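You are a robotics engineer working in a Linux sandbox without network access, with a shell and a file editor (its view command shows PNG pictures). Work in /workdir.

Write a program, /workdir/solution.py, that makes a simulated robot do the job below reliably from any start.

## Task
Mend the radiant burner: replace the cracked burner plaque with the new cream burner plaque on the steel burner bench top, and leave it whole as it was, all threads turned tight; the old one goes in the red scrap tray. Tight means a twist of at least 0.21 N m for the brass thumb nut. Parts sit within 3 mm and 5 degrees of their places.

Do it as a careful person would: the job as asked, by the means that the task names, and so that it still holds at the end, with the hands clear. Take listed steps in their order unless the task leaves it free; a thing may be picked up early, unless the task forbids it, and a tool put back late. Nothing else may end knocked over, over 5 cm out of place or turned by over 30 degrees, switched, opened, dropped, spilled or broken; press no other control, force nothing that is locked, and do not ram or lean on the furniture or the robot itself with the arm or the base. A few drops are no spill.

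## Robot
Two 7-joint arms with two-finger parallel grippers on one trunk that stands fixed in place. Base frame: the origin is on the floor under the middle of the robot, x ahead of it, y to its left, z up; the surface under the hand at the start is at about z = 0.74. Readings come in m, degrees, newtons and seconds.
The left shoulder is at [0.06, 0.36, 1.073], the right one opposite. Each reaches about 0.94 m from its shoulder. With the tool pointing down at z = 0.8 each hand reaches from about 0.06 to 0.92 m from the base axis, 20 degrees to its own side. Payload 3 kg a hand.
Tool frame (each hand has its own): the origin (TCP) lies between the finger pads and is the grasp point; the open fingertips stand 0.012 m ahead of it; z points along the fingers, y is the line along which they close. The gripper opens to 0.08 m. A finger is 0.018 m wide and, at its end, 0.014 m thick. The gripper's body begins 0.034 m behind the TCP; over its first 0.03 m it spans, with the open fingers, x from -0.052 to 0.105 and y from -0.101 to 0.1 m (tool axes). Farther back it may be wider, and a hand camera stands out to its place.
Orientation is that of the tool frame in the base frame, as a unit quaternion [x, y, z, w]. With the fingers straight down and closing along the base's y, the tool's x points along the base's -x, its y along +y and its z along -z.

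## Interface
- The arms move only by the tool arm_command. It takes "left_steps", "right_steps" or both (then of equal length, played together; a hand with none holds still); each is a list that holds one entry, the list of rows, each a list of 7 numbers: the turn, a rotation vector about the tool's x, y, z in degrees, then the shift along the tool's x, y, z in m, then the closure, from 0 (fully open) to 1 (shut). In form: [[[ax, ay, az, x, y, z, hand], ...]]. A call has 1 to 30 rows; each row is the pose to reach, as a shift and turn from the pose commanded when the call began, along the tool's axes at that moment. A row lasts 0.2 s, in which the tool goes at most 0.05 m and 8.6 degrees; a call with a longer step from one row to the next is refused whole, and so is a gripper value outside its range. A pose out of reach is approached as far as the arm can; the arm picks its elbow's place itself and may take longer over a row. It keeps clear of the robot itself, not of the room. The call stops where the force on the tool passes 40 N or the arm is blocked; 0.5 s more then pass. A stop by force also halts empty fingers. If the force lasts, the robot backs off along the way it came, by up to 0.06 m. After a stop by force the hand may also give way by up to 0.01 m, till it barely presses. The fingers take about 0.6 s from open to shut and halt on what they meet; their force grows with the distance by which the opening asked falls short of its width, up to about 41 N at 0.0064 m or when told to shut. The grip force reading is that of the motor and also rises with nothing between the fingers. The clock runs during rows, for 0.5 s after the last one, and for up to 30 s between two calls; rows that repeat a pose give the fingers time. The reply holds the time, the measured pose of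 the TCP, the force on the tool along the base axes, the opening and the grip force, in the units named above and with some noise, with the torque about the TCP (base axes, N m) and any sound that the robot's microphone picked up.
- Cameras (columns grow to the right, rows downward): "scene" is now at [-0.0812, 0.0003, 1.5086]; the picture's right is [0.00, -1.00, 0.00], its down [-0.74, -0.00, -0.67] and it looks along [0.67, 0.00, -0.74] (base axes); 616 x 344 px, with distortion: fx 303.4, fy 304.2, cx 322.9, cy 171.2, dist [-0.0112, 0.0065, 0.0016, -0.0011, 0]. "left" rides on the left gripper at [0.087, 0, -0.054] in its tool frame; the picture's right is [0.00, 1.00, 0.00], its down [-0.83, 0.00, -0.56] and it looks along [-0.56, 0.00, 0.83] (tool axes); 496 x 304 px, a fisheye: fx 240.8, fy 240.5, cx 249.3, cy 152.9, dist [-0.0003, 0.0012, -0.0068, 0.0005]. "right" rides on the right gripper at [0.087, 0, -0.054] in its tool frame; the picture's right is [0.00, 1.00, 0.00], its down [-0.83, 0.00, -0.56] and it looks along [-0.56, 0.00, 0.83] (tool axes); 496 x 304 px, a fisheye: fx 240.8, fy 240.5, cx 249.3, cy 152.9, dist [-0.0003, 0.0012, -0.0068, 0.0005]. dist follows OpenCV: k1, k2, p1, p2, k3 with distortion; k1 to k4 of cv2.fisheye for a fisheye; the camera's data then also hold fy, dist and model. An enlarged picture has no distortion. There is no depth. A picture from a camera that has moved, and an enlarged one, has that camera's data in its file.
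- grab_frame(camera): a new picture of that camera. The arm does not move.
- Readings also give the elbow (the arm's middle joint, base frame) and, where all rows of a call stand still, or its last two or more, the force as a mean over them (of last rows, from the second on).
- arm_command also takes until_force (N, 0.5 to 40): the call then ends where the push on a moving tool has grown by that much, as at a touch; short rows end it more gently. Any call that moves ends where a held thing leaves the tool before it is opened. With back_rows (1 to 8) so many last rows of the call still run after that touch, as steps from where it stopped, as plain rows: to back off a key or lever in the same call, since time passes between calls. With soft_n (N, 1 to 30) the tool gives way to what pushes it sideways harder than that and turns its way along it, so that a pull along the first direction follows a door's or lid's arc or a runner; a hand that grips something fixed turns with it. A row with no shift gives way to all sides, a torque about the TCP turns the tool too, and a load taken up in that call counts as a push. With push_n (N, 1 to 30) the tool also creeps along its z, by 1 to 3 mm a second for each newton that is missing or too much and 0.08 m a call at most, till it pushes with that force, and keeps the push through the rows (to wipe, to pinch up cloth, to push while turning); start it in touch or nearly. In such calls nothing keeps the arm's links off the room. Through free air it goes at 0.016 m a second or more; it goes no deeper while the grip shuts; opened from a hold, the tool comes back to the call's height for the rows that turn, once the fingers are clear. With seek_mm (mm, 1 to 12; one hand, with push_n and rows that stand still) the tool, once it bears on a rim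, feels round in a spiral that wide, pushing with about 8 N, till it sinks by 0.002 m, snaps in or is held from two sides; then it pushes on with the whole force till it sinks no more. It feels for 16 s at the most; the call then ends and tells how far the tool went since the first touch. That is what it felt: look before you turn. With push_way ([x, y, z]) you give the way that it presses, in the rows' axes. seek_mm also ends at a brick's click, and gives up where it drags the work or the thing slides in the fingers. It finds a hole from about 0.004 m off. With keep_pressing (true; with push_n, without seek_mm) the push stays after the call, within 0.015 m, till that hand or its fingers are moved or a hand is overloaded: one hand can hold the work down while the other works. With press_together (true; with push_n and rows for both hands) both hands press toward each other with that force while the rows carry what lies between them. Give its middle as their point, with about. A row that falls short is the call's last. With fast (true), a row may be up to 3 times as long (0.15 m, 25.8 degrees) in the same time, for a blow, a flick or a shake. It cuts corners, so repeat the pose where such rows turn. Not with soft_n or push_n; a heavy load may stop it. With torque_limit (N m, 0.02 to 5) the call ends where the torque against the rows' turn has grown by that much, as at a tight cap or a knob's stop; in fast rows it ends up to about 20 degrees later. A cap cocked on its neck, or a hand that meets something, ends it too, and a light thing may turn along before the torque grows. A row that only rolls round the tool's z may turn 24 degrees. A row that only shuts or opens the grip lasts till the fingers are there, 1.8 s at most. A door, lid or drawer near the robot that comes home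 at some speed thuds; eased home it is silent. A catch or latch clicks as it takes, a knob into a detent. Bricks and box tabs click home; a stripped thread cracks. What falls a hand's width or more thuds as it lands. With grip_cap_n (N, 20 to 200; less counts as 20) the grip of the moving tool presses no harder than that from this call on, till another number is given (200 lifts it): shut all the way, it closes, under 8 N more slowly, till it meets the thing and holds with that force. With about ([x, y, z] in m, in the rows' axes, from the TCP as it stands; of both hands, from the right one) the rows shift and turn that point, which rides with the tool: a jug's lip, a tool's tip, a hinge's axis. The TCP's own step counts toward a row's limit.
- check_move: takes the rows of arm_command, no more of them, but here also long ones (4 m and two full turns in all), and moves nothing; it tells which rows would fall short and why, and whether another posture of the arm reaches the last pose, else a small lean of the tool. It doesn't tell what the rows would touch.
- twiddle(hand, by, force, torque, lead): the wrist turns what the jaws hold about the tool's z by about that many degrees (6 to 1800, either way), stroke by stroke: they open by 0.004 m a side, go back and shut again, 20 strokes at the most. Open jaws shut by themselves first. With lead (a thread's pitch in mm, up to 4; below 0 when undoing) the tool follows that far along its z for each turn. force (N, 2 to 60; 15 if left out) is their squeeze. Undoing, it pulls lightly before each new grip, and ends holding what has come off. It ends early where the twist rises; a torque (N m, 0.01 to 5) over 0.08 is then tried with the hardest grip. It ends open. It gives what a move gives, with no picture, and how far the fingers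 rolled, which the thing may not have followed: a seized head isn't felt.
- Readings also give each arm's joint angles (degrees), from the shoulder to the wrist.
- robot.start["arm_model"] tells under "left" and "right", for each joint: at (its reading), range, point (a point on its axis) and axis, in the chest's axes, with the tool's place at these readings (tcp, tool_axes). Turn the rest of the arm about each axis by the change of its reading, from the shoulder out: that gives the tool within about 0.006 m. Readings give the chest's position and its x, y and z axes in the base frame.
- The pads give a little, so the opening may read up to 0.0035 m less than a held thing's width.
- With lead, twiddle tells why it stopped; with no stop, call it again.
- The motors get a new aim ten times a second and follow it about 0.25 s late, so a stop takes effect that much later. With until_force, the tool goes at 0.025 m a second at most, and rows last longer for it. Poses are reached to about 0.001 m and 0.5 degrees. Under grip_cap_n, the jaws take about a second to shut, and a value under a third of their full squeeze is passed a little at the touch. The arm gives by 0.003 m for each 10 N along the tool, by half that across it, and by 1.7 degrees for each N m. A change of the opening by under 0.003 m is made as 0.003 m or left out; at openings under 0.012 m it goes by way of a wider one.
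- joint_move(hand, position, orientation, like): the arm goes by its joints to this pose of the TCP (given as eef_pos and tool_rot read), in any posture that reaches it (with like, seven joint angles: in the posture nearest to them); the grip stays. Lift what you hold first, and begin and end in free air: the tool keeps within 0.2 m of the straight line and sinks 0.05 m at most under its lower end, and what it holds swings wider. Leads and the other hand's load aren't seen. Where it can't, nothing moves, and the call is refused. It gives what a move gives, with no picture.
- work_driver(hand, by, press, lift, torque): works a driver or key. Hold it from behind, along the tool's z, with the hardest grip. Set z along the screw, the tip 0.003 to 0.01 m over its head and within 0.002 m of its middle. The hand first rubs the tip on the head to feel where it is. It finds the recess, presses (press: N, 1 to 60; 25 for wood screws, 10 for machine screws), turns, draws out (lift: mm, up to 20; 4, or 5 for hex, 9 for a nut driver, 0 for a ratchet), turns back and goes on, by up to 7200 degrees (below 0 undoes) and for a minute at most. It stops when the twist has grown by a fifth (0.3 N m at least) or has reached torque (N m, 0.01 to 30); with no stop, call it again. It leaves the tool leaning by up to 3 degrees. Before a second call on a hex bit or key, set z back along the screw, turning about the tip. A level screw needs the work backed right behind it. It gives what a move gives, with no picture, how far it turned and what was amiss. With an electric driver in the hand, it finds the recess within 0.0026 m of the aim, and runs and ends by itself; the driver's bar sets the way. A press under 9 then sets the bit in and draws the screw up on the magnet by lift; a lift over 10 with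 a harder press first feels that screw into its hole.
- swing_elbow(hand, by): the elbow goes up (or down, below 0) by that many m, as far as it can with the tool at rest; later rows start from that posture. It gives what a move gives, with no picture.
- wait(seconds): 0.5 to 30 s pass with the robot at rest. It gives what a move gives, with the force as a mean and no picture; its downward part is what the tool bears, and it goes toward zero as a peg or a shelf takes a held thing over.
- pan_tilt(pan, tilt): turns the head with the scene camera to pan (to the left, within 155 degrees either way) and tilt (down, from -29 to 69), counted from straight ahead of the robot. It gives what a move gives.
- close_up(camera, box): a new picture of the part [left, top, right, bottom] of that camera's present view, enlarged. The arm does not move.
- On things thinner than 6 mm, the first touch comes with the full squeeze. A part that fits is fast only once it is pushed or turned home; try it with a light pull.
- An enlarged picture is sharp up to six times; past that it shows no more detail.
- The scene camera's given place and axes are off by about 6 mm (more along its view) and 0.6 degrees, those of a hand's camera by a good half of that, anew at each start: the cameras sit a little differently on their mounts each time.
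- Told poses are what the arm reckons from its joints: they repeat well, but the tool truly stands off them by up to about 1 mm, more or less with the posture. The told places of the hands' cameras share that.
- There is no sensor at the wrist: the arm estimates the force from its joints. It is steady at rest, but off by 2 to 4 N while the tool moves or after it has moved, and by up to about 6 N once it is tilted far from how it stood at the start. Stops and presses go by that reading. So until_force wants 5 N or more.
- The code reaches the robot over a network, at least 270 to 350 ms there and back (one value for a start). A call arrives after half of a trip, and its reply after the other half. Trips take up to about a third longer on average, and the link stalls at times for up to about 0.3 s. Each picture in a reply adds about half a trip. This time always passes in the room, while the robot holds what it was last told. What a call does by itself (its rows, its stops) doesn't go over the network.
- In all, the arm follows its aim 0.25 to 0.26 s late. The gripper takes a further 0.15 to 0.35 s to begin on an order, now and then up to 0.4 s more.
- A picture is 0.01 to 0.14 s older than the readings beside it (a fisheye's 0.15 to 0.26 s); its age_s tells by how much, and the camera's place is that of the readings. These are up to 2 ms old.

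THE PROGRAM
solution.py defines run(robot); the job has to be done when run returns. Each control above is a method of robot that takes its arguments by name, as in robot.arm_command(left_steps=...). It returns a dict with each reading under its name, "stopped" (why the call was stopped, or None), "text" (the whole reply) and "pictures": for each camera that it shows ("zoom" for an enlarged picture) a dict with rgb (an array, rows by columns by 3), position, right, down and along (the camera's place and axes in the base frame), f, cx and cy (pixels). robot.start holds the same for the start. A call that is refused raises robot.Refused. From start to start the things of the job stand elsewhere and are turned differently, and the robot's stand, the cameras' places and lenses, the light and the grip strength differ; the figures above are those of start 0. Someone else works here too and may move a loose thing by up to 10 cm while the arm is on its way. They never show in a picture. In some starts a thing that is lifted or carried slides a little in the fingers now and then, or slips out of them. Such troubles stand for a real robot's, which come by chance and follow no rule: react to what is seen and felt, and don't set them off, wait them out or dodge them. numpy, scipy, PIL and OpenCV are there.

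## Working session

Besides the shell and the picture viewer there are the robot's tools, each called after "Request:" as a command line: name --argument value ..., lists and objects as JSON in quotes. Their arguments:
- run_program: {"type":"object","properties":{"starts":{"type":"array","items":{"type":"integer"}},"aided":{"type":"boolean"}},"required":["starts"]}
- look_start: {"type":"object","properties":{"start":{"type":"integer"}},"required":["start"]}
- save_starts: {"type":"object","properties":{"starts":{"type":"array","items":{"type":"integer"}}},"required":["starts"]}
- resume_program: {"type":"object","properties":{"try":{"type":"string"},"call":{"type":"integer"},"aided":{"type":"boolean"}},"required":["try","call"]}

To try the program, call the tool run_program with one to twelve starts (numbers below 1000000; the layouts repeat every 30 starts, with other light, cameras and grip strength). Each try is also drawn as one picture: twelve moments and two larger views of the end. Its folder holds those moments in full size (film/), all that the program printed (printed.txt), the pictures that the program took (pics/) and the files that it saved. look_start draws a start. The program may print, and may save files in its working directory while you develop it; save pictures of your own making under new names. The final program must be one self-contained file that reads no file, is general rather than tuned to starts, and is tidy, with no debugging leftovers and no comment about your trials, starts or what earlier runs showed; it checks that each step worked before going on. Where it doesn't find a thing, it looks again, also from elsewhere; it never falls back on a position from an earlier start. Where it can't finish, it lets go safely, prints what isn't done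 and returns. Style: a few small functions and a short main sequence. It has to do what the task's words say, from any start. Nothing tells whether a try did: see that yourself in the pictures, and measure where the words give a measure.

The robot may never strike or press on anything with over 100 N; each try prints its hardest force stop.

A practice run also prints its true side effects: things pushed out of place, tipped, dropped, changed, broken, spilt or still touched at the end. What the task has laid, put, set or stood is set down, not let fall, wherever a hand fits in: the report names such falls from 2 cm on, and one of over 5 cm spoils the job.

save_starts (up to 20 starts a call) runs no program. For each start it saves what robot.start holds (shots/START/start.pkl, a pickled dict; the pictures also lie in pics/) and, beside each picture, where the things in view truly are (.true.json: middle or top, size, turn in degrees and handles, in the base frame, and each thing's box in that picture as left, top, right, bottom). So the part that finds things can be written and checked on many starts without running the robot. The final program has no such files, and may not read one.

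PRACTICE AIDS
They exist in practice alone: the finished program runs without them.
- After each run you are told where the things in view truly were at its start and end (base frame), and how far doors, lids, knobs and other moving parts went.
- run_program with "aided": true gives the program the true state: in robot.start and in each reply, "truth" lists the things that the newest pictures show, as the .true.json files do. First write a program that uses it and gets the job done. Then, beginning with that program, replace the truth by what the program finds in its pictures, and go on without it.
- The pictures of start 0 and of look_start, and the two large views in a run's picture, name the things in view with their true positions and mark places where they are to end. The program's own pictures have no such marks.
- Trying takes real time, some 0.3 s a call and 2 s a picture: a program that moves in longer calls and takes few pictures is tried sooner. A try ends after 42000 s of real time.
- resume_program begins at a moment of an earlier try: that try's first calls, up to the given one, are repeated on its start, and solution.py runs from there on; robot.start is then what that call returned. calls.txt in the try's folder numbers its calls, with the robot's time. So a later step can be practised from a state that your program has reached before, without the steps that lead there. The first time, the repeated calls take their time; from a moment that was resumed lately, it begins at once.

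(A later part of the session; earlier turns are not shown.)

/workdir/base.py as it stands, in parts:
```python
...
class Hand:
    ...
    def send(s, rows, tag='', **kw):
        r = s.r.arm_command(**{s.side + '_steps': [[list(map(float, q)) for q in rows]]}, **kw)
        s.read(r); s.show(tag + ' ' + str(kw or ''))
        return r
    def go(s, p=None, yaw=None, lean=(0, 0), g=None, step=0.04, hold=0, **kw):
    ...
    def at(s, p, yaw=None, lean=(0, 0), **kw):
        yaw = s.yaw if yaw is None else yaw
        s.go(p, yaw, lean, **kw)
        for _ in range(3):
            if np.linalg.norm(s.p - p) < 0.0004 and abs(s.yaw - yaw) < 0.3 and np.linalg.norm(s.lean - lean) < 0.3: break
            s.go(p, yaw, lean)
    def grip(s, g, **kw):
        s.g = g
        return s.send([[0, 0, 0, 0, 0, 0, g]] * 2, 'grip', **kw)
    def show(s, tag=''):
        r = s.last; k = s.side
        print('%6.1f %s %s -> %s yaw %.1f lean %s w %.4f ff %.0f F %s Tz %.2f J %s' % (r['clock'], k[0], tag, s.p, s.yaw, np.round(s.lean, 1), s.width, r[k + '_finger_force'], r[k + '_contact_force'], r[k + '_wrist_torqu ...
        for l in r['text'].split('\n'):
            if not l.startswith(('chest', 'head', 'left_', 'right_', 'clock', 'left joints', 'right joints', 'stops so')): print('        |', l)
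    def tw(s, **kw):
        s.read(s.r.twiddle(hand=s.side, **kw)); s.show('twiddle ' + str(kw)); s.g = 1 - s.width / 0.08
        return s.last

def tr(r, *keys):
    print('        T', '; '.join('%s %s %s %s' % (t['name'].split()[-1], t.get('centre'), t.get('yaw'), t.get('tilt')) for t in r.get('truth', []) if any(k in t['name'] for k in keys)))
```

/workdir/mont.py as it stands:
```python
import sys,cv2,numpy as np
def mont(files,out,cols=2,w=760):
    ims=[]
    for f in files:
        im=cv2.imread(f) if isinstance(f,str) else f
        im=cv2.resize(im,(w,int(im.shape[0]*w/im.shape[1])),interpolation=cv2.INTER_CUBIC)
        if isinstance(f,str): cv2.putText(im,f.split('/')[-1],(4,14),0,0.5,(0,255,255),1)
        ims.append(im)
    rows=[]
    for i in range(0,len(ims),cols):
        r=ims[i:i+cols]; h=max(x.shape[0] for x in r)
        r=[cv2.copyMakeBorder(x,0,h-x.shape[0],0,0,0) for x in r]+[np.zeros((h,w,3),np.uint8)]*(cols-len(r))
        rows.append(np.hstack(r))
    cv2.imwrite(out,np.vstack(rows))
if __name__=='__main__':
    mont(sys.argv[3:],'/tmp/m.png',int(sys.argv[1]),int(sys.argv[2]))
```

View /tmp/m.png

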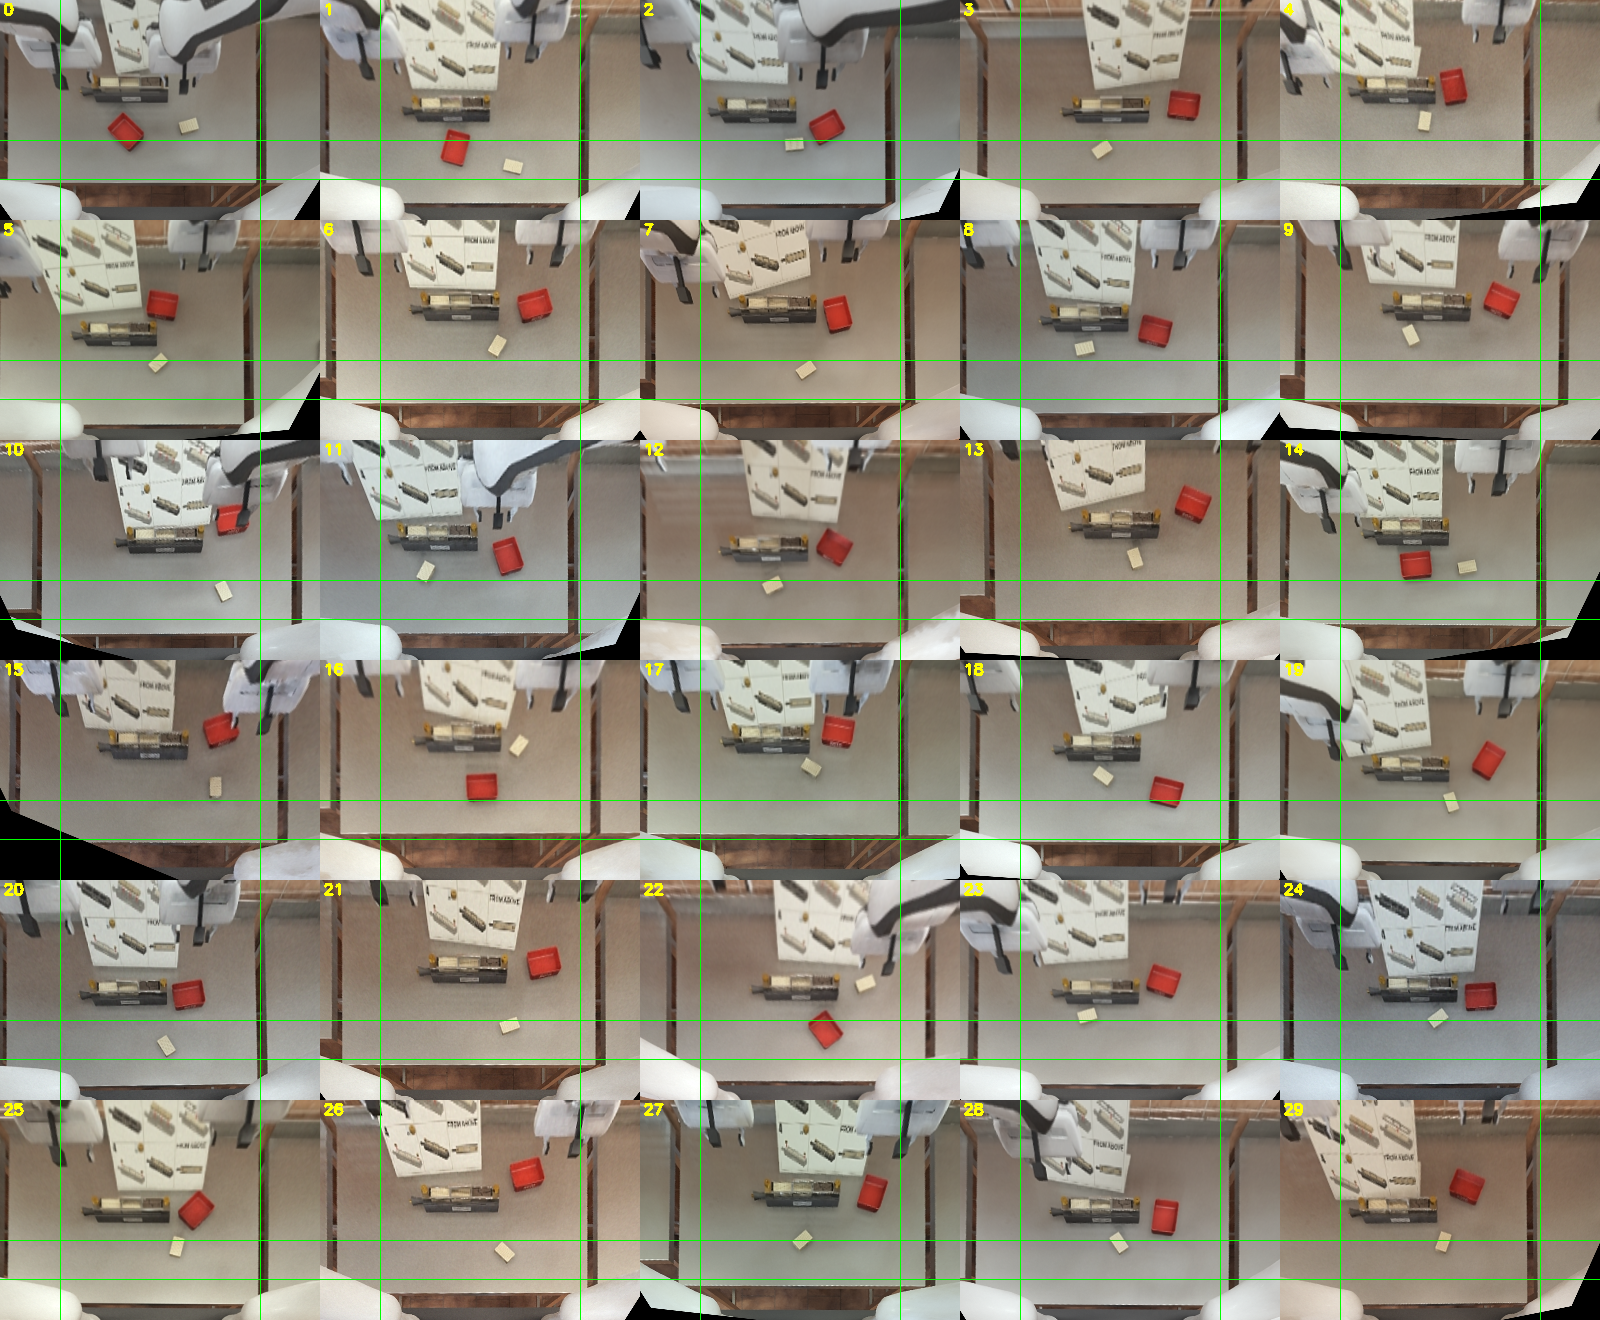

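```bash
cd /workdir; cat > ex.py <<'E'
import pickle
SH = {'right': np.array([0.06, -0.36]), 'left': np.array([0.06, 0.36])}
def stroke(H, sign, span=168, step=24, lead=0.001, **kw):
    n = int(round(span / step))
    rise = sign * lead * span / 360
    rows = [[0, 0, 0, 0, 0, 0, 1]]
    rows += [[0, 0, sign * span * k / n, 0, 0, rise * k / n, 1] for k in range(1, n + 1)]
    rows += [[0, 0, sign * span, 0, 0, rise, 1], [0, 0, sign * span, 0, 0, rise, 0.52]]
    rows += [[0, 0, sign * span * k / n, 0, 0, rise, 0.52] for k in range(n - 1, -1, -1)]
    H.g = 0.52
    sh, H.show = H.show, lambda t='': None
    r = H.send(rows, 'stroke', **kw)
    H.show = sh
    if r['stopped']: H.show()
    return r

class W:
    things = {}
    n = 0
def note(r):
    for t in r.get('truth', []):
        if 'centre' not in t: continue
        k = t['name']; c = np.array(t['centre'])
        if 'cream' in k:
            if c[2] > 0.78 and abs(c[0] - W.things.get('bx', c[0])) < 0.01 and c[1] > W.things.get('by', -9) - 0.03: continue
            k = 'new'
        elif 'nut' in k: k = 'nutL' if c[1] > W.things.get('by', 0.09) else 'nutR'
        else: k = {'cracked burner plaque': 'old', 'plaque clamp frame': 'frame', 'red scrap tray': 'tray'}.get(k, k)
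        W.things[k] = (c, t['yaw'], t['tilt'])
def shot(H, tag, box=None):
    cam = H.side if hasattr(H, 'side') else 'scene'
    rb = H.r if hasattr(H, 'side') else H
    r = rb.grab_frame(camera=cam) if box is None else rb.close_up(camera=cam, box=box)
    note(r); W.n += 1
    pic = list(r['pictures'].values())[0]
    pickle.dump(dict(pic=pic, truth=r.get('truth'), p=getattr(H, 'p', None), q=H.R.as_quat() if hasattr(H, 'R') else None, side=cam), open('d%03d_%s.pkl' % (W.n, tag), 'wb'))
def inhand(H, k):
    c, yaw, tilt = W.things[k]
    print('   INHAND', k, np.round(H.R.inv().apply(c - H.p) * 1000, 1), 'dyaw %.1f' % ((yaw - H.yaw + 90) % 180 - 90), 'tilt', tilt)
def pick_yaw(H, a, period=180):
    mid = 50 if H.side == 'right' else -50
    return mid + (a - mid + period / 2) % period - period / 2
def spot(H, near, half):
    best = None
    bx, by = W.things['bx'], W.things['by']
    for x in np.arange(bx - 0.36, bx - 0.125, 0.01):
        for y in np.arange(by - 0.4, by + 0.45, 0.01):
            ok = 0.3 < np.hypot(*(np.array([x, y]) - SH[H.side])) < 0.75
            for k, r in (('new', 0.12), ('tray', 0.14), ('nutL', 0.07), ('nutR', 0.07)):
                c = W.things[k][0]
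                if c[2] < 0.79 and np.hypot(c[0] - x, max(0, abs(c[1] - y) - half)) < r: ok = False
            d = np.hypot(x - near[0], y - near[1])
            if ok and (best is None or d < best[0]): best = (d, x, y)
    return np.array(best[1:])
def home(H):
    H.go([H.p[0], H.p[1], max(H.p[2], 0.88)])
    H.go([0.42, 0.52 if H.side == 'left' else -0.52, 1.0], 0)
def down(H, xy, z, f=7):
    H.at([*xy, z + 0.012]); H.go([*xy, z - 0.004], until_force=f, step=0.003)
BOX = [180, 130, 320, 270]
def run(robot):
    R = Hand(robot, 'right'); L = Hand(robot, 'left')
    home(R); home(L)
    robot.pan_tilt(pan=0, tilt=49)
    r = robot.grab_frame(camera='scene')
    c = [t['centre'] for t in r['truth'] if 'frame' in t['name']][0]
    W.things['bx'], W.things['by'] = c[:2]
    shot(robot, 'scene'); shot(robot, 'scenez', [130, 70, 490, 270])
    T = W.things
    stud = {}
    for H, k, y0 in ((R, 'nutR', -45), (L, 'nutL', -123)):
        c = T[k][0]; stud[k] = c.copy()
        for yaw in (y0, y0 + 84, y0 + 168):
            H.go([c[0], c[1], 0.875], yaw, g=0.4); shot(H, k + '_high', [180, 80, 320, 220])
        H.go([c[0], c[1], 0.84], y0); shot(H, k + '_low', BOX)
        H.at([c[0], c[1], 0.817]); shot(H, k + '_around', BOX)
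        for i in range(14): stroke(H, -1)
        H.grip(1)
        H.go(H.p + [0, 0, 0.022], until_force=8, step=0.004)
        shot(H, k + '_held', BOX); inhand(H, k)
        xy = spot(H, c, 0)
        H.go([*xy, H.p[2]], 0)
        H.at([*xy, 0.77]); shot(H, k + '_held', BOX); inhand(H, k)
        down(H, xy, 0.755); H.grip(0.4); H.go([*xy, 0.80]); shot(H, k + '_bench', [180, 80, 320, 220])
        home(H)
    c = T['frame'][0]
    L.go([c[0], c[1], 0.9], -90); shot(L, 'frame_on'); L.at([c[0], c[1], 0.824]); L.grip(1); shot(L, 'frame_held'); inhand(L, 'frame')
    L.go([c[0], c[1], 0.85], step=0.005); shot(L, 'frame_held'); inhand(L, 'frame')
    xy = spot(L, c, 0.18)
    L.go([*xy, 0.85]); L.go([*xy, 0.79]); shot(L, 'frame_held'); inhand(L, 'frame')
    down(L, xy, 0.766); L.grip(0.4); L.go([*xy, 0.83]); shot(L, 'frame_bench')
    L.go([xy[0] + 0.03, xy[1], 0.92], 0); shot(L, 'frame_bench0')
    home(L)
    shot(robot, 'scenez', [130, 70, 490, 270])
    c = T['old'][0].copy(); pocket = c.copy()
    R.go([c[0], c[1], 0.88], 90, g=0.1); shot(R, 'old', [130, 30, 370, 270])
    R.at([c[0], c[1], 0.82]); R.go([c[0], c[1], 0.802], until_force=7, step=0.004); R.grip(1)
    R.go([c[0], c[1], 0.82], step=0.004); R.go([c[0], c[1], 0.85]); shot(R, 'old_held'); inhand(R, 'old')
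    t, ty, _ = T['tray']
    R.go([t[0], t[1], 0.85], pick_yaw(R, ty + 90)); shot(R, 'old_held'); inhand(R, 'old')
    t, ty, _ = T['tray']
    down(R, t[:2], 0.766); R.grip(0.2); R.go([t[0], t[1], 0.88]); shot(R, 'tray')
    R.go([c[0], c[1], 0.88], 90, g=0.1); shot(R, 'pocket', [130, 30, 370, 270])
    R.go([c[0] - 0.05, c[1], 0.86], 0, g=0.1); shot(R, 'pocket', [130, 80, 370, 300])
    for i in range(2):
        n, ny, _ = T['new']
        R.go([n[0], n[1], 0.86], pick_yaw(R, ny)); shot(R, 'new', [130, 30, 370, 270])
    R.at([n[0], n[1], 0.785]); R.go([n[0], n[1], 0.762], until_force=7, step=0.004); R.grip(1)
    R.go([n[0], n[1], 0.85]); shot(R, 'new_held'); inhand(R, 'new')
    R.go([c[0], c[1], 0.85], 90); R.at([c[0], c[1], 0.825]); shot(R, 'new_held'); shot(R, 'new_heldz', [100, 50, 400, 304]); inhand(R, 'new')
    down(R, c[:2], 0.802); R.grip(0.1); R.go([c[0], c[1], 0.88]); shot(R, 'new_in', [130, 30, 370, 270]); print(T['new'])
    home(R)
    shot(robot, 'scenez', [130, 70, 490, 270])
    f, fy, _ = T['frame']
    L.go([f[0], f[1], 0.85], pick_yaw(L, fy)); shot(L, 'frame_bench'); f, fy, _ = T['frame']
    L.at([f[0], f[1], 0.766], pick_yaw(L, fy)); L.grip(1); L.go([f[0], f[1], 0.855]); shot(L, 'frame_held'); inhand(L, 'frame')
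    m = (stud['nutL'] + stud['nutR']) / 2
    L.go([m[0], m[1], 0.855], -90); L.at([m[0], m[1], 0.848]); shot(L, 'frame_held'); inhand(L, 'frame')
    L.go([m[0], m[1], 0.820], until_force=7, step=0.003); L.grip(0.4); L.go([m[0], m[1], 0.9]); shot(L, 'frame_on'); print(T['frame'])
    home(L)
    for H, k, y0 in ((R, 'nutR', 123), (L, 'nutL', 45)):
        c = stud[k]
        H.go([c[0], c[1], 0.86], 0, g=0.4); shot(H, 'stud', [180, 100, 320, 240])
        for i in range(2):
            n = T[k][0]
            H.go([n[0], n[1], 0.86 - 0.06 * i], 0); shot(H, k + '_bench', [180, 80, 320, 220])
        H.at([n[0], n[1], 0.755]); H.grip(1); H.go([n[0], n[1], 0.845]); shot(H, k + '_held', BOX); inhand(H, k)
        H.go([c[0], c[1], 0.845], y0); H.at([c[0], c[1], 0.837]); shot(H, k + '_held', BOX); inhand(H, k)
        H.go([c[0], c[1], 0.819], until_force=6, step=0.003)
        for i in range(15): stroke(H, 1, grip_cap_n=25)
        H.show(); shot(H, k + '_around', BOX); print(T[k])
        H.grip(0.5, grip_cap_n=200)
        for i in range(2): tr(H.tw(by=90, torque=0.35, lead=1.0, force=30), 'nut')
        H.grip(0.4); H.go([c[0], c[1], 0.86])
        home(H)
E
cat base.py ex.py > solution.py
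```

```text
(no output)
```

Request:
run_program --starts '[2,7,14]' --aided true

```text
start 2: the program crashed; ended at 10 s after 6 calls; force stops 0; side effects: none; picture: runs/014_start2/film.png
truly, at the start (base frame, m): cream burner plaque middle [0.625, 0.284, 0.789], turned -90.0 degrees; cream burner plaque middle [0.625, 0.19, 0.789], turned -90.0 degrees; cream burner plaque middle [0.473, 0.021, 0.749], turned 95.0 degrees; plaque clamp frame middle [0.625, 0.19, 0.813], turned -90.0 degrees; brass thumb nut middle [0.625, 0.352, 0.811], turned -90.0 degrees; brass thumb nut middle [0.625, 0.028, 0.811], turned -90.0 degrees; cracked burner plaque middle [0.625, 0.096, 0.789], turned -90.0 degrees; red scrap tray top [0.549, -0.138, 0.744], turned 118.0 degrees; red scrap tray middle [0.549, -0.138, 0.756], turned 118.0 degrees; radiant burner body middle [0.625, 0.226, 0.778], turned -90.0 degrees
truly, at the end (base frame, m): cream burner plaque middle [0.625, 0.284, 0.789], turned -90.0 degrees; cream burner plaque middle [0.625, 0.19, 0.789], turned -90.0 degrees; cream burner plaque middle [0.473, 0.021, 0.749], turned 95.0 degrees; plaque clamp frame middle [0.625, 0.19, 0.813], turned -90.0 degrees; brass thumb nut middle [0.625, 0.352, 0.811], turned -90.0 degrees; brass thumb nut middle [0.625, 0.028, 0.811], turned -90.0 degrees; cracked burner plaque middle [0.625, 0.096, 0.789], turned -90.0 degrees; red scrap tray top [0.549, -0.138, 0.744], turned 118.0 degrees
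   1.4 r go [ 0.4078 -0.0442  1.1   ] 0  -> [ 0.4079 -0.0443  1.1   ] yaw 0.0 lean [0. 0.] w 0.0800 ff 0 F [-0.1, 0.0, 0.1] Tz 0.00 J [33, -15, 9, 130, 2, 64, 40]
   5.0 r go [ 0.42 -0.52  1.  ] 0  -> [ 0.4195 -0.5205  0.9991] yaw 0.1 lean [0.1 0. ] w 0.0800 ff 0 F [1.7, 1.5, 0.9] Tz 0.07 J [7, -24, -31, 152, -16, 50, -12]
   6.1 l go [0.4444 0.3339 1.1071] 0  -> [0.4444 0.3339 1.1071] yaw 0.0 lean [0.  0.1] w 0.0800 ff 0 F [-1.8, -0.7, 2.8] Tz 0.07 J [2, -30, 1, 143, 1, 67, 3]
   8.2 l go [0.42 0.52 1.  ] 0  -> [0.4198 0.5202 1.0005] yaw -0.1 lean [-0.2  0.1] w 0.0800 ff 0 F [0.1, -2.0, 3.8] Tz 0.00 J [-8, -22, -16, 152, -8, 50, -18]
Traceback (most recent call last):
  File "solution.py", line 129, in run
    shot(robot, 'scene'); shot(robot, 'scenez', [130, 70, 490, 270])
    ~~~~^^^^^^^^^^^^^^^^
  File "solution.py", line 94, in shot
    r = rb.grab_frame(camera=cam) if box is None else rb.close_up(camera=cam, box=box)
        ^^^^^^^^^^^^^
AttributeError: 'function' object has no attribute 'grab_frame'

start 7: the program crashed; ended at 10 s after 6 calls; force stops 0; side effects: none; picture: runs/014_start7/film.png
truly, at the start (base frame, m): cream burner plaque middle [0.725, 0.184, 0.789], turned -90.0 degrees; cream burner plaque middle [0.725, 0.09, 0.789], turned -90.0 degrees; cream burner plaque middle [0.443, -0.038, 0.749], turned 124.0 degrees; plaque clamp frame middle [0.725, 0.09, 0.813], turned -90.0 degrees; brass thumb nut middle [0.725, 0.252, 0.811], turned -90.0 degrees; brass thumb nut middle [0.725, -0.072, 0.811], turned -90.0 degrees; cracked burner plaque middle [0.725, -0.004, 0.789], turned -90.0 degrees; red scrap tray top [0.708, -0.193, 0.744], turned -166.0 degrees; red scrap tray middle [0.708, -0.193, 0.756], turned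 -166.0 degrees; radiant burner body middle [0.725, 0.126, 0.778], turned -90.0 degrees
truly, at the end (base frame, m): cream burner plaque middle [0.725, 0.184, 0.789], turned -90.0 degrees; cream burner plaque middle [0.725, 0.09, 0.789], turned -90.0 degrees; cream burner plaque middle [0.443, -0.038, 0.749], turned 124.0 degrees; plaque clamp frame middle [0.725, 0.09, 0.813], turned -90.0 degrees; brass thumb nut middle [0.725, 0.252, 0.811], turned -90.0 degrees; brass thumb nut middle [0.725, -0.072, 0.811], turned -90.0 degrees; cracked burner plaque middle [0.725, -0.004, 0.789], turned -90.0 degrees; red scrap tray top [0.708, -0.193, 0.744], turned -166.0 degrees
   0.9 r go [ 0.5393 -0.1252  1.0823] 0  -> [ 0.5393 -0.1252  1.0823] yaw 0.0 lean [ 0.  -0.1] w 0.0800 ff 0 F [0.0, -0.1, 0.0] Tz 0.00 J [19, -3, 7, 120, 0, 62, 26]
   4.7 r go [ 0.42 -0.52  1.  ] 0  -> [ 0.4205 -0.5191  1.0002] yaw -0.1 lean [-0.  -0.1] w 0.0800 ff 0 F [1.6, 1.0, -1.0] Tz -0.10 J [-3, -23, -21, 152, -10, 50, -16]
   5.8 l go [0.5001 0.3025 1.0285] 0  -> [0.4999 0.3025 1.0285] yaw 0.0 lean [0. 0.] w 0.0800 ff 0 F [0.2, 0.8, 1.0] Tz -0.01 J [3, -15, 4, 142, 1, 53, 6]
   7.8 l go [0.42 0.52 1.  ] 0  -> [0.42   0.52   1.0003] yaw 0.0 lean [-0.2  0. ] w 0.0800 ff 0 F [0.6, 1.9, 1.0] Tz -0.05 J [-10, -22, -14, 152, -6, 49, -19]
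Traceback (most recent call last):
  File "solution.py", line 129, in run
    shot(robot, 'scene'); shot(robot, 'scenez', [130, 70, 490, 270])
    ~~~~^^^^^^^^^^^^^^^^
  File "solution.py", line 94, in shot
    r = rb.grab_frame(camera=cam) if box is None else rb.close_up(camera=cam, box=box)
        ^^^^^^^^^^^^^
AttributeError: 'function' object has no attribute 'grab_frame'

start 14: the program crashed; ended at 11 s after 6 calls; force stops 0; side effects: none; picture: runs/014_start14/film.png
truly, at the start (base frame, m): cream burner plaque middle [0.725, 0.234, 0.789], turned -90.0 degrees; cream burner plaque middle [0.725, 0.14, 0.789], turned -90.0 degrees; cream burner plaque middle [0.569, -0.132, 0.749], turned 101.0 degrees; plaque clamp frame middle [0.725, 0.14, 0.813], turned -90.0 degrees; brass thumb nut middle [0.725, 0.302, 0.811], turned -90.0 degrees; brass thumb nut middle [0.725, -0.022, 0.811], turned -90.0 degrees; cracked burner plaque middle [0.725, 0.046, 0.789], turned -90.0 degrees; red scrap tray top [0.568, 0.121, 0.744], turned 97.0 degrees; red scrap tray middle [0.568, 0.121, 0.756], turned 97.0 degrees; radiant burner body middle [0.725, 0.176, 0.778], turned -90.0 degrees
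truly, at the end (base frame, m): cream burner plaque middle [0.725, 0.234, 0.789], turned -90.0 degrees; cream burner plaque middle [0.725, 0.14, 0.789], turned -90.0 degrees; cream burner plaque middle [0.569, -0.132, 0.749], turned 101.0 degrees; plaque clamp frame middle [0.725, 0.14, 0.813], turned -90.0 degrees; brass thumb nut middle [0.725, 0.302, 0.811], turned -90.0 degrees; brass thumb nut middle [0.725, -0.022, 0.811], turned -90.0 degrees; cracked burner plaque middle [0.725, 0.046, 0.789], turned -90.0 degrees; red scrap tray top [0.568, 0.121, 0.744], turned 97.0 degrees
   1.4 r go [ 0.5054 -0.128   1.0949] 0  -> [ 0.5055 -0.128   1.095 ] yaw 0.0 lean [0. 0.] w 0.0800 ff 0 F [-0.1, -0.1, 0.1] Tz -0.01 J [22, -9, 6, 125, 1, 64, 27]
   5.3 r go [ 0.42 -0.52  1.  ] 0  -> [ 0.4202 -0.5201  1.0002] yaw 0.0 lean [0. 0.] w 0.0800 ff 0 F [-0.8, 1.1, -1.0] Tz 0.00 J [-1, -23, -24, 152, -12, 50, -15]
   6.4 l go [0.4956 0.3249 1.0141] 0  -> [0.4956 0.3249 1.0142] yaw 0.0 lean [ 0.  -0.1] w 0.0800 ff 0 F [-0.3, 0.2, 0.6] Tz -0.07 J [0, -15, 5, 144, 2, 51, 3]
   8.5 l go [0.42 0.52 1.  ] 0  -> [0.4195 0.5199 1.0003] yaw 0.0 lean [-0.1 -0.1] w 0.0800 ff 0 F [0.0, -0.9, -1.5] Tz -0.02 J [-12, -22, -12, 152, -6, 49, -20]
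Traceback (most recent call last):
  File "solution.py", line 129, in run
    shot(robot, 'scene'); shot(robot, 'scenez', [130, 70, 490, 270])
    ~~~~^^^^^^^^^^^^^^^^
  File "solution.py", line 94, in shot
    r = rb.grab_frame(camera=cam) if box is None else rb.close_up(camera=cam, box=box)
        ^^^^^^^^^^^^^
AttributeError: 'function' object has no attribute 'grab_frame'
```

```bash
cd /workdir; ls runs; for d in runs/01[456]*; do echo $d; grep -E "INHAND|\||array|Error|until|twiddle" $d/printed.txt | cut -c1-150; done | head -150
```

```text
002_start1
004_start1
005_start1
006_start1
007_start1
008_start1
009_start1
010_start1
011_start1
012_start1
013_start1
014_start14
014_start2
014_start7
runs/014_start14
AttributeError: 'function' object has no attribute 'grab_frame'
runs/014_start2
AttributeError: 'function' object has no attribute 'grab_frame'
runs/014_start7
AttributeError: 'function' object has no attribute 'grab_frame'
```

```bash
cd /workdir; sed -i "s/hasattr(H, 'side')/isinstance(H, Hand)/g; s/getattr(H, 'p', None)/H.p if isinstance(H, Hand) else None/; s/hasattr(H, 'R')/isinstance(H, Hand)/" ex.py
cat > pre.py <<'E'
import builtins
def print(*a, **k):
    with open('log.txt', 'a') as f: builtins.print(*a, file=f, **k)
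E
cat pre.py base.py ex.py > solution.py
```

```text
(no output)
```

Request:
run_program --starts '[2,7,14]' --aided true

```text
start 2: the program ran to its end; ended at 693 s after 286 calls; force stops 0; side effects: none; picture: runs/015_start2/film.png
truly, at the start (base frame, m): cream burner plaque middle [0.625, 0.284, 0.789], turned -90.0 degrees; cream burner plaque middle [0.625, 0.19, 0.789], turned -90.0 degrees; cream burner plaque middle [0.473, 0.021, 0.749], turned 95.0 degrees; plaque clamp frame middle [0.625, 0.19, 0.813], turned -90.0 degrees; brass thumb nut middle [0.625, 0.352, 0.811], turned -90.0 degrees; brass thumb nut middle [0.625, 0.028, 0.811], turned -90.0 degrees; cracked burner plaque middle [0.625, 0.096, 0.789], turned -90.0 degrees; red scrap tray top [0.549, -0.138, 0.744], turned 118.0 degrees; red scrap tray middle [0.549, -0.138, 0.756], turned 118.0 degrees; radiant burner body middle [0.625, 0.226, 0.778], turned -90.0 degrees
truly, at the end (base frame, m): cream burner plaque middle [0.625, 0.284, 0.789], turned -90.0 degrees; cream burner plaque middle [0.625, 0.19, 0.789], turned -90.0 degrees; cream burner plaque middle [0.626, 0.097, 0.789], turned 90.0 degrees; plaque clamp frame middle [0.626, 0.19, 0.813], turned -90.0 degrees; brass thumb nut middle [0.625, 0.352, 0.811], turned -49.0 degrees; brass thumb nut middle [0.625, 0.028, 0.81], turned 36.0 degrees; cracked burner plaque middle [0.549, -0.138, 0.753], turned -153.0 degrees; red scrap tray top [0.549, -0.138, 0.744], turned 118.0 degrees

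start 7: the program ran to its end; ended at 702 s after 281 calls; force stops 0; side effects: none; picture: runs/015_start7/film.png
truly, at the start (base frame, m): cream burner plaque middle [0.725, 0.184, 0.789], turned -90.0 degrees; cream burner plaque middle [0.725, 0.09, 0.789], turned -90.0 degrees; cream burner plaque middle [0.443, -0.038, 0.749], turned 124.0 degrees; plaque clamp frame middle [0.725, 0.09, 0.813], turned -90.0 degrees; brass thumb nut middle [0.725, 0.252, 0.811], turned -90.0 degrees; brass thumb nut middle [0.725, -0.072, 0.811], turned -90.0 degrees; cracked burner plaque middle [0.725, -0.004, 0.789], turned -90.0 degrees; red scrap tray top [0.708, -0.193, 0.744], turned -166.0 degrees; red scrap tray middle [0.708, -0.193, 0.756], turned -166.0 degrees; radiant burner body middle [0.725, 0.126, 0.778], turned -90.0 degrees
truly, at the end (base frame, m): cream burner plaque middle [0.725, 0.184, 0.789], turned -90.0 degrees; cream burner plaque middle [0.725, 0.09, 0.789], turned -90.0 degrees; cream burner plaque middle [0.726, -0.003, 0.789], turned 90.0 degrees; plaque clamp frame middle [0.726, 0.09, 0.813], turned -90.0 degrees; brass thumb nut middle [0.725, 0.252, 0.811], turned -93.0 degrees; brass thumb nut middle [0.725, -0.072, 0.811], turned 124.0 degrees; cracked burner plaque middle [0.708, -0.193, 0.753], turned -75.0 degrees; red scrap tray top [0.708, -0.193, 0.744], turned -166.0 degrees

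start 14: the program ran to its end; ended at 698 s after 288 calls; force stops 0; side effects: none; picture: runs/015_start14/film.png
truly, at the start (base frame, m): cream burner plaque middle [0.725, 0.234, 0.789], turned -90.0 degrees; cream burner plaque middle [0.725, 0.14, 0.789], turned -90.0 degrees; cream burner plaque middle [0.569, -0.132, 0.749], turned 101.0 degrees; plaque clamp frame middle [0.725, 0.14, 0.813], turned -90.0 degrees; brass thumb nut middle [0.725, 0.302, 0.811], turned -90.0 degrees; brass thumb nut middle [0.725, -0.022, 0.811], turned -90.0 degrees; cracked burner plaque middle [0.725, 0.046, 0.789], turned -90.0 degrees; red scrap tray top [0.568, 0.121, 0.744], turned 97.0 degrees; red scrap tray middle [0.568, 0.121, 0.756], turned 97.0 degrees; radiant burner body middle [0.725, 0.176, 0.778], turned -90.0 degrees
truly, at the end (base frame, m): cream burner plaque middle [0.724, 0.234, 0.789], turned -90.0 degrees; cream burner plaque middle [0.724, 0.14, 0.789], turned -90.0 degrees; cream burner plaque middle [0.725, 0.047, 0.789], turned 90.0 degrees; plaque clamp frame middle [0.725, 0.14, 0.813], turned -90.0 degrees; brass thumb nut middle [0.724, 0.302, 0.811], turned -166.0 degrees; brass thumb nut middle [0.724, -0.022, 0.811], turned -163.0 degrees; cracked burner plaque middle [0.568, 0.122, 0.753], turned -173.0 degrees; red scrap tray top [0.568, 0.121, 0.744], turned 97.0 degrees
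```

```bash
cd /workdir; for d in runs/015*; do echo $d; grep -E "INHAND|\||array|Error|twiddle" $d/log.txt | grep -v "changed by as much" | cut -c1-130; done | head -150
```

```text
runs/015_start14
   INHAND nutR [0.6 0.4 7.3] dyaw -33.1 tilt 0
   INHAND nutR [0.6 0.2 7.2] dyaw -33.3 tilt 1
   INHAND nutL [-1.3 -0.5  7.3] dyaw 49.6 tilt 0
   INHAND nutL [-0.2 -0.4  8.1] dyaw 49.8 tilt 0
   INHAND frame [-0.6 -0.5 11.6] dyaw 0.3 tilt 0
   INHAND frame [-0.5  0.1 11. ] dyaw 0.3 tilt 0
   INHAND frame [ 0.5 -0.8 11.5] dyaw 0.3 tilt 1
   INHAND old [-0.1  0.5 13.4] dyaw 0.3 tilt 1
   INHAND old [ 0.9  0.7 13.7] dyaw -0.5 tilt 1
   INHAND new [-0.7  0.2 13.2] dyaw 0.6 tilt 0
   INHAND new [-1.1  0.5 13.1] dyaw -0.3 tilt 0
(array([0.725, 0.047, 0.793]), 91.0, 5)
   INHAND frame [ 0.9 -0.7 11.2] dyaw -0.2 tilt 0
   INHAND frame [ 0.7 -0.7 11.5] dyaw 0.0 tilt 0
(array([0.725, 0.14 , 0.819]), -90.0, 2)
   INHAND nutR [0.3 0.3 6.3] dyaw -33.0 tilt 1
   INHAND nutR [-0.3  0.2  6. ] dyaw -33.0 tilt 0
(array([ 0.724, -0.022,  0.811]), -67.0, 0)
 531.8 r twiddle {'by': 90, 'torque': 0.35, 'lead': 1.0, 'force': 30} -> [ 0.7244 -0.0221  0.8156] yaw 32.8 lean [ 0.1 -0.1] w 0.0
        | fingers rolled: 90.0
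        | strokes: 2
 548.0 r twiddle {'by': 90, 'torque': 0.35, 'lead': 1.0, 'force': 30} -> [ 0.7242 -0.022   0.8152] yaw -58.2 lean [ 0.  -0.4] w 0.
        | fingers rolled: 90.0
        | strokes: 3
   INHAND nutL [-0.1 -0.4  5.5] dyaw 48.0 tilt 0
   INHAND nutL [-0.4  0.1  6. ] dyaw 48.1 tilt 1
(array([0.724, 0.302, 0.811]), -151.0, 0)
 677.8 l twiddle {'by': 90, 'torque': 0.35, 'lead': 1.0, 'force': 30} -> [0.7243 0.3021 0.8146] yaw 31.6 lean [0. 0.] w 0.0420 ff 
        | fingers rolled: 8.0
        | strokes: 2
        | stopped: the twist at the wrist rose to the torque asked for
 690.5 l twiddle {'by': 90, 'torque': 0.35, 'lead': 1.0, 'force': 30} -> [0.7248 0.3025 0.8147] yaw 30.9 lean [-0.   0.1] w 0.0423
        | fingers rolled: 1.0
        | strokes: 2
        | stopped: the twist at the wrist rose to the torque asked for
runs/015_start2
   INHAND nutR [-0.6  0.1  7.8] dyaw -29.3 tilt 0
   INHAND nutR [ 0.2 -0.8  6.9] dyaw -29.9 tilt 0
   INHAND nutL [0.2 0.2 6.9] dyaw 49.9 tilt 0
   INHAND nutL [-1.   0.4  7.4] dyaw 50.5 tilt 0
   INHAND frame [ 0.  0. 11.] dyaw 0.3 tilt 0
   INHAND frame [ 0.6 -0.1 11. ] dyaw 0.2 tilt 0
   INHAND frame [ 1.  -0.3 11.5] dyaw 0.1 tilt 0
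   INHAND old [ 0.2 -0.5 13.9] dyaw -0.5 tilt 1
   INHAND old [-0.6 -0.3 12.6] dyaw -0.9 tilt 0
   INHAND new [-1.1 -0.3 11.8] dyaw -0.1 tilt 0
   INHAND new [-0.4  0.3 12.4] dyaw -0.2 tilt 0
(array([0.626, 0.097, 0.789]), 90.0, 0)
   INHAND frame [ 0.9  0.2 10. ] dyaw -0.3 tilt 0
   INHAND frame [-0.1  0.1  9.7] dyaw 0.2 tilt 0
(array([0.626, 0.191, 0.813]), -90.0, 0)
   INHAND nutR [-0.1 -0.6  4.8] dyaw -30.0 tilt 0
   INHAND nutR [0.5 0.5 5.9] dyaw -30.6 tilt 0
(array([0.625, 0.028, 0.81 ]), 40.0, 0)
 532.8 r twiddle {'by': 90, 'torque': 0.35, 'lead': 1.0, 'force': 30} -> [0.6248 0.0278 0.8154] yaw 111.8 lean [ 0.3 -0. ] w 0.042
        | fingers rolled: 11.0
        | strokes: 2
        | stopped: the twist at the wrist rose to the torque asked for
 545.5 r twiddle {'by': 90, 'torque': 0.35, 'lead': 1.0, 'force': 30} -> [0.6247 0.0281 0.8154] yaw 110.7 lean [ 0.3 -0. ] w 0.041
        | fingers rolled: 1.0
        | strokes: 2
        | stopped: the twist at the wrist rose to the torque asked for
   INHAND nutL [0.5 0.2 5.2] dyaw 48.7 tilt 0
   INHAND nutL [ 0.7 -0.7  5.7] dyaw 49.0 tilt 0
(array([0.625, 0.352, 0.811]), -47.0, 0)
 673.6 l twiddle {'by': 90, 'torque': 0.35, 'lead': 1.0, 'force': 30} -> [0.6242 0.352  0.8146] yaw 27.5 lean [0.1 0.2] w 0.0428 f
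        | fingers rolled: 17.0
        | strokes: 2
        | stopped: the twist at the wrist rose to the torque asked for
 686.4 l twiddle {'by': 90, 'torque': 0.35, 'lead': 1.0, 'force': 30} -> [0.6251 0.3525 0.8148] yaw 25.7 lean [-0.1  0.2] w 0.0418
        | fingers rolled: 1.0
        | strokes: 2
        | stopped: the twist at the wrist rose to the torque asked for
runs/015_start7
   INHAND nutR [ 0.7 -0.3  5.4] dyaw -29.6 tilt 0
   INHAND nutR [0.8 0.3 6.2] dyaw -29.2 tilt 0
   INHAND nutL [1.  0.4 7.6] dyaw 43.8 tilt 0
   INHAND nutL [0.8 0.2 7.3] dyaw 43.3 tilt 0
   INHAND frame [-0.6 -0.5 11.4] dyaw -0.2 tilt 0
   INHAND frame [-0.1  0.1 10.9] dyaw -0.2 tilt 0
   INHAND frame [-0.3 -0.1 10.4] dyaw 0.0 tilt 0
   INHAND old [-0.5  0.7 13.3] dyaw 0.2 tilt 0
   INHAND old [-0.6  0.2 13.8] dyaw 0.0 tilt 0
   INHAND new [-1.4  0.2 13.5] dyaw -0.1 tilt 1
   INHAND new [-0.6  1.  13.3] dyaw -0.2 tilt 0
(array([ 0.725, -0.003,  0.792]), 90.0, 5)
   INHAND frame [-0.8 -0.5 11.1] dyaw -0.2 tilt 0
   INHAND frame [-0.5  0.3 10.9] dyaw 0.3 tilt 0
(array([0.725, 0.09 , 0.819]), -90.0, 2)
   INHAND nutR [-0.2  0.9  5.8] dyaw -30.1 tilt 0
   INHAND nutR [-0.3 -0.1  5.8] dyaw -29.8 tilt 0
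(array([ 0.725, -0.072,  0.81 ]), 120.0, 0)
 528.1 r twiddle {'by': 90, 'torque': 0.35, 'lead': 1.0, 'force': 30} -> [ 0.7254 -0.0724  0.8148] yaw 69.3 lean [ 0.5 -0.2] w 0.0
        | fingers rolled: 49.0
        | strokes: 2
        | stopped: the twist at the wrist rose to the torque asked for
 542.5 r twiddle {'by': 90, 'torque': 0.35, 'lead': 1.0, 'force': 30} -> [ 0.7254 -0.0724  0.8146] yaw 42.3 lean [ 0.4 -0.3] w 0.0
        | fingers rolled: 11.0
        | strokes: 2
        | stopped: the twist at the wrist rose to the torque asked for
   INHAND nutL [-0.3  0.4  5.7] dyaw 43.9 tilt 0
   INHAND nutL [ 0.2 -0.2  6. ] dyaw 44.1 tilt 0
(array([0.725, 0.252, 0.811]), -93.0, 0)
 683.1 l twiddle {'by': 90, 'torque': 0.35, 'lead': 1.0, 'force': 30} -> [0.7249 0.2523 0.8153] yaw -50.6 lean [-0.3 -0. ] w 0.041
        | fingers rolled: 90.0
        | strokes: 4
 693.3 l twiddle {'by': 90, 'torque': 0.35, 'lead': 1.0, 'force': 30} -> [0.7252 0.2523 0.8152] yaw -140.4 lean [-0.1 -0. ] w 0.04
        | fingers rolled: 90.0
        | strokes: 2
```

```bash
cd /workdir; ls runs/015_start7/*.pkl | xargs -n1 basename | tr '\n' ' '; cat > pk.py <<'E'
import sys,pickle,glob,cv2,numpy as np
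from mont import mont
def load(f): return pickle.load(open(f,'rb'))
if __name__=='__main__':
    ims=[]
    for f in sys.argv[3:]:
        im=load(f)['pic']['rgb'][...,::-1].copy(); cv2.putText(im,f.split('/')[-2][4:]+' '+f.split('/')[-1][:-4],(4,14),0,0.5,(0,255,255),1); ims.append(im)
    mont(ims,'/tmp/m.png',int(sys.argv[1]),int(sys.argv[2]))
E
D=runs/015_start7; python3 pk.py 3 560 $D/*_old.pkl $D/*_pocket.pkl $D/*_new.pkl $D/*_new_in.pkl $D/*new_heldz.pkl $D/*stud.pkl
```

```text
d001_scene.pkl d002_scenez.pkl d003_nutR_high.pkl d004_nutR_high.pkl d005_nutR_high.pkl d006_nutR_low.pkl d007_nutR_around.pkl d008_nutR_held.pkl d009_nutR_held.pkl d010_nutR_bench.pkl d011_nutL_high.pkl d012_nutL_high.pkl d013_nutL_high.pkl d014_nutL_low.pkl d015_nutL_around.pkl d016_nutL_held.pkl d017_nutL_held.pkl d018_nutL_bench.pkl d019_frame_on.pkl d020_frame_held.pkl d021_frame_held.pkl d022_frame_held.pkl d023_frame_bench.pkl d024_frame_bench0.pkl d025_scenez.pkl d026_old.pkl d027_old_held.pkl d028_old_held.pkl d029_tray.pkl d030_pocket.pkl d031_pocket.pkl d032_new.pkl d033_new.pkl d034_new_held.pkl d035_new_held.pkl d036_new_heldz.pkl d037_new_in.pkl d038_scenez.pkl d039_frame_bench.pkl d040_frame_held.pkl d041_frame_held.pkl d042_frame_on.pkl d043_stud.pkl d044_nutR_bench.pkl d045_nutR_bench.pkl d046_nutR_held.pkl d047_nutR_held.pkl d048_nutR_around.pkl d049_stud.pkl d050_nutL_bench.pkl d051_nutL_bench.pkl d052_nutL_held.pkl d053_nutL_held.pkl d054_nutL_around.pkl 
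```

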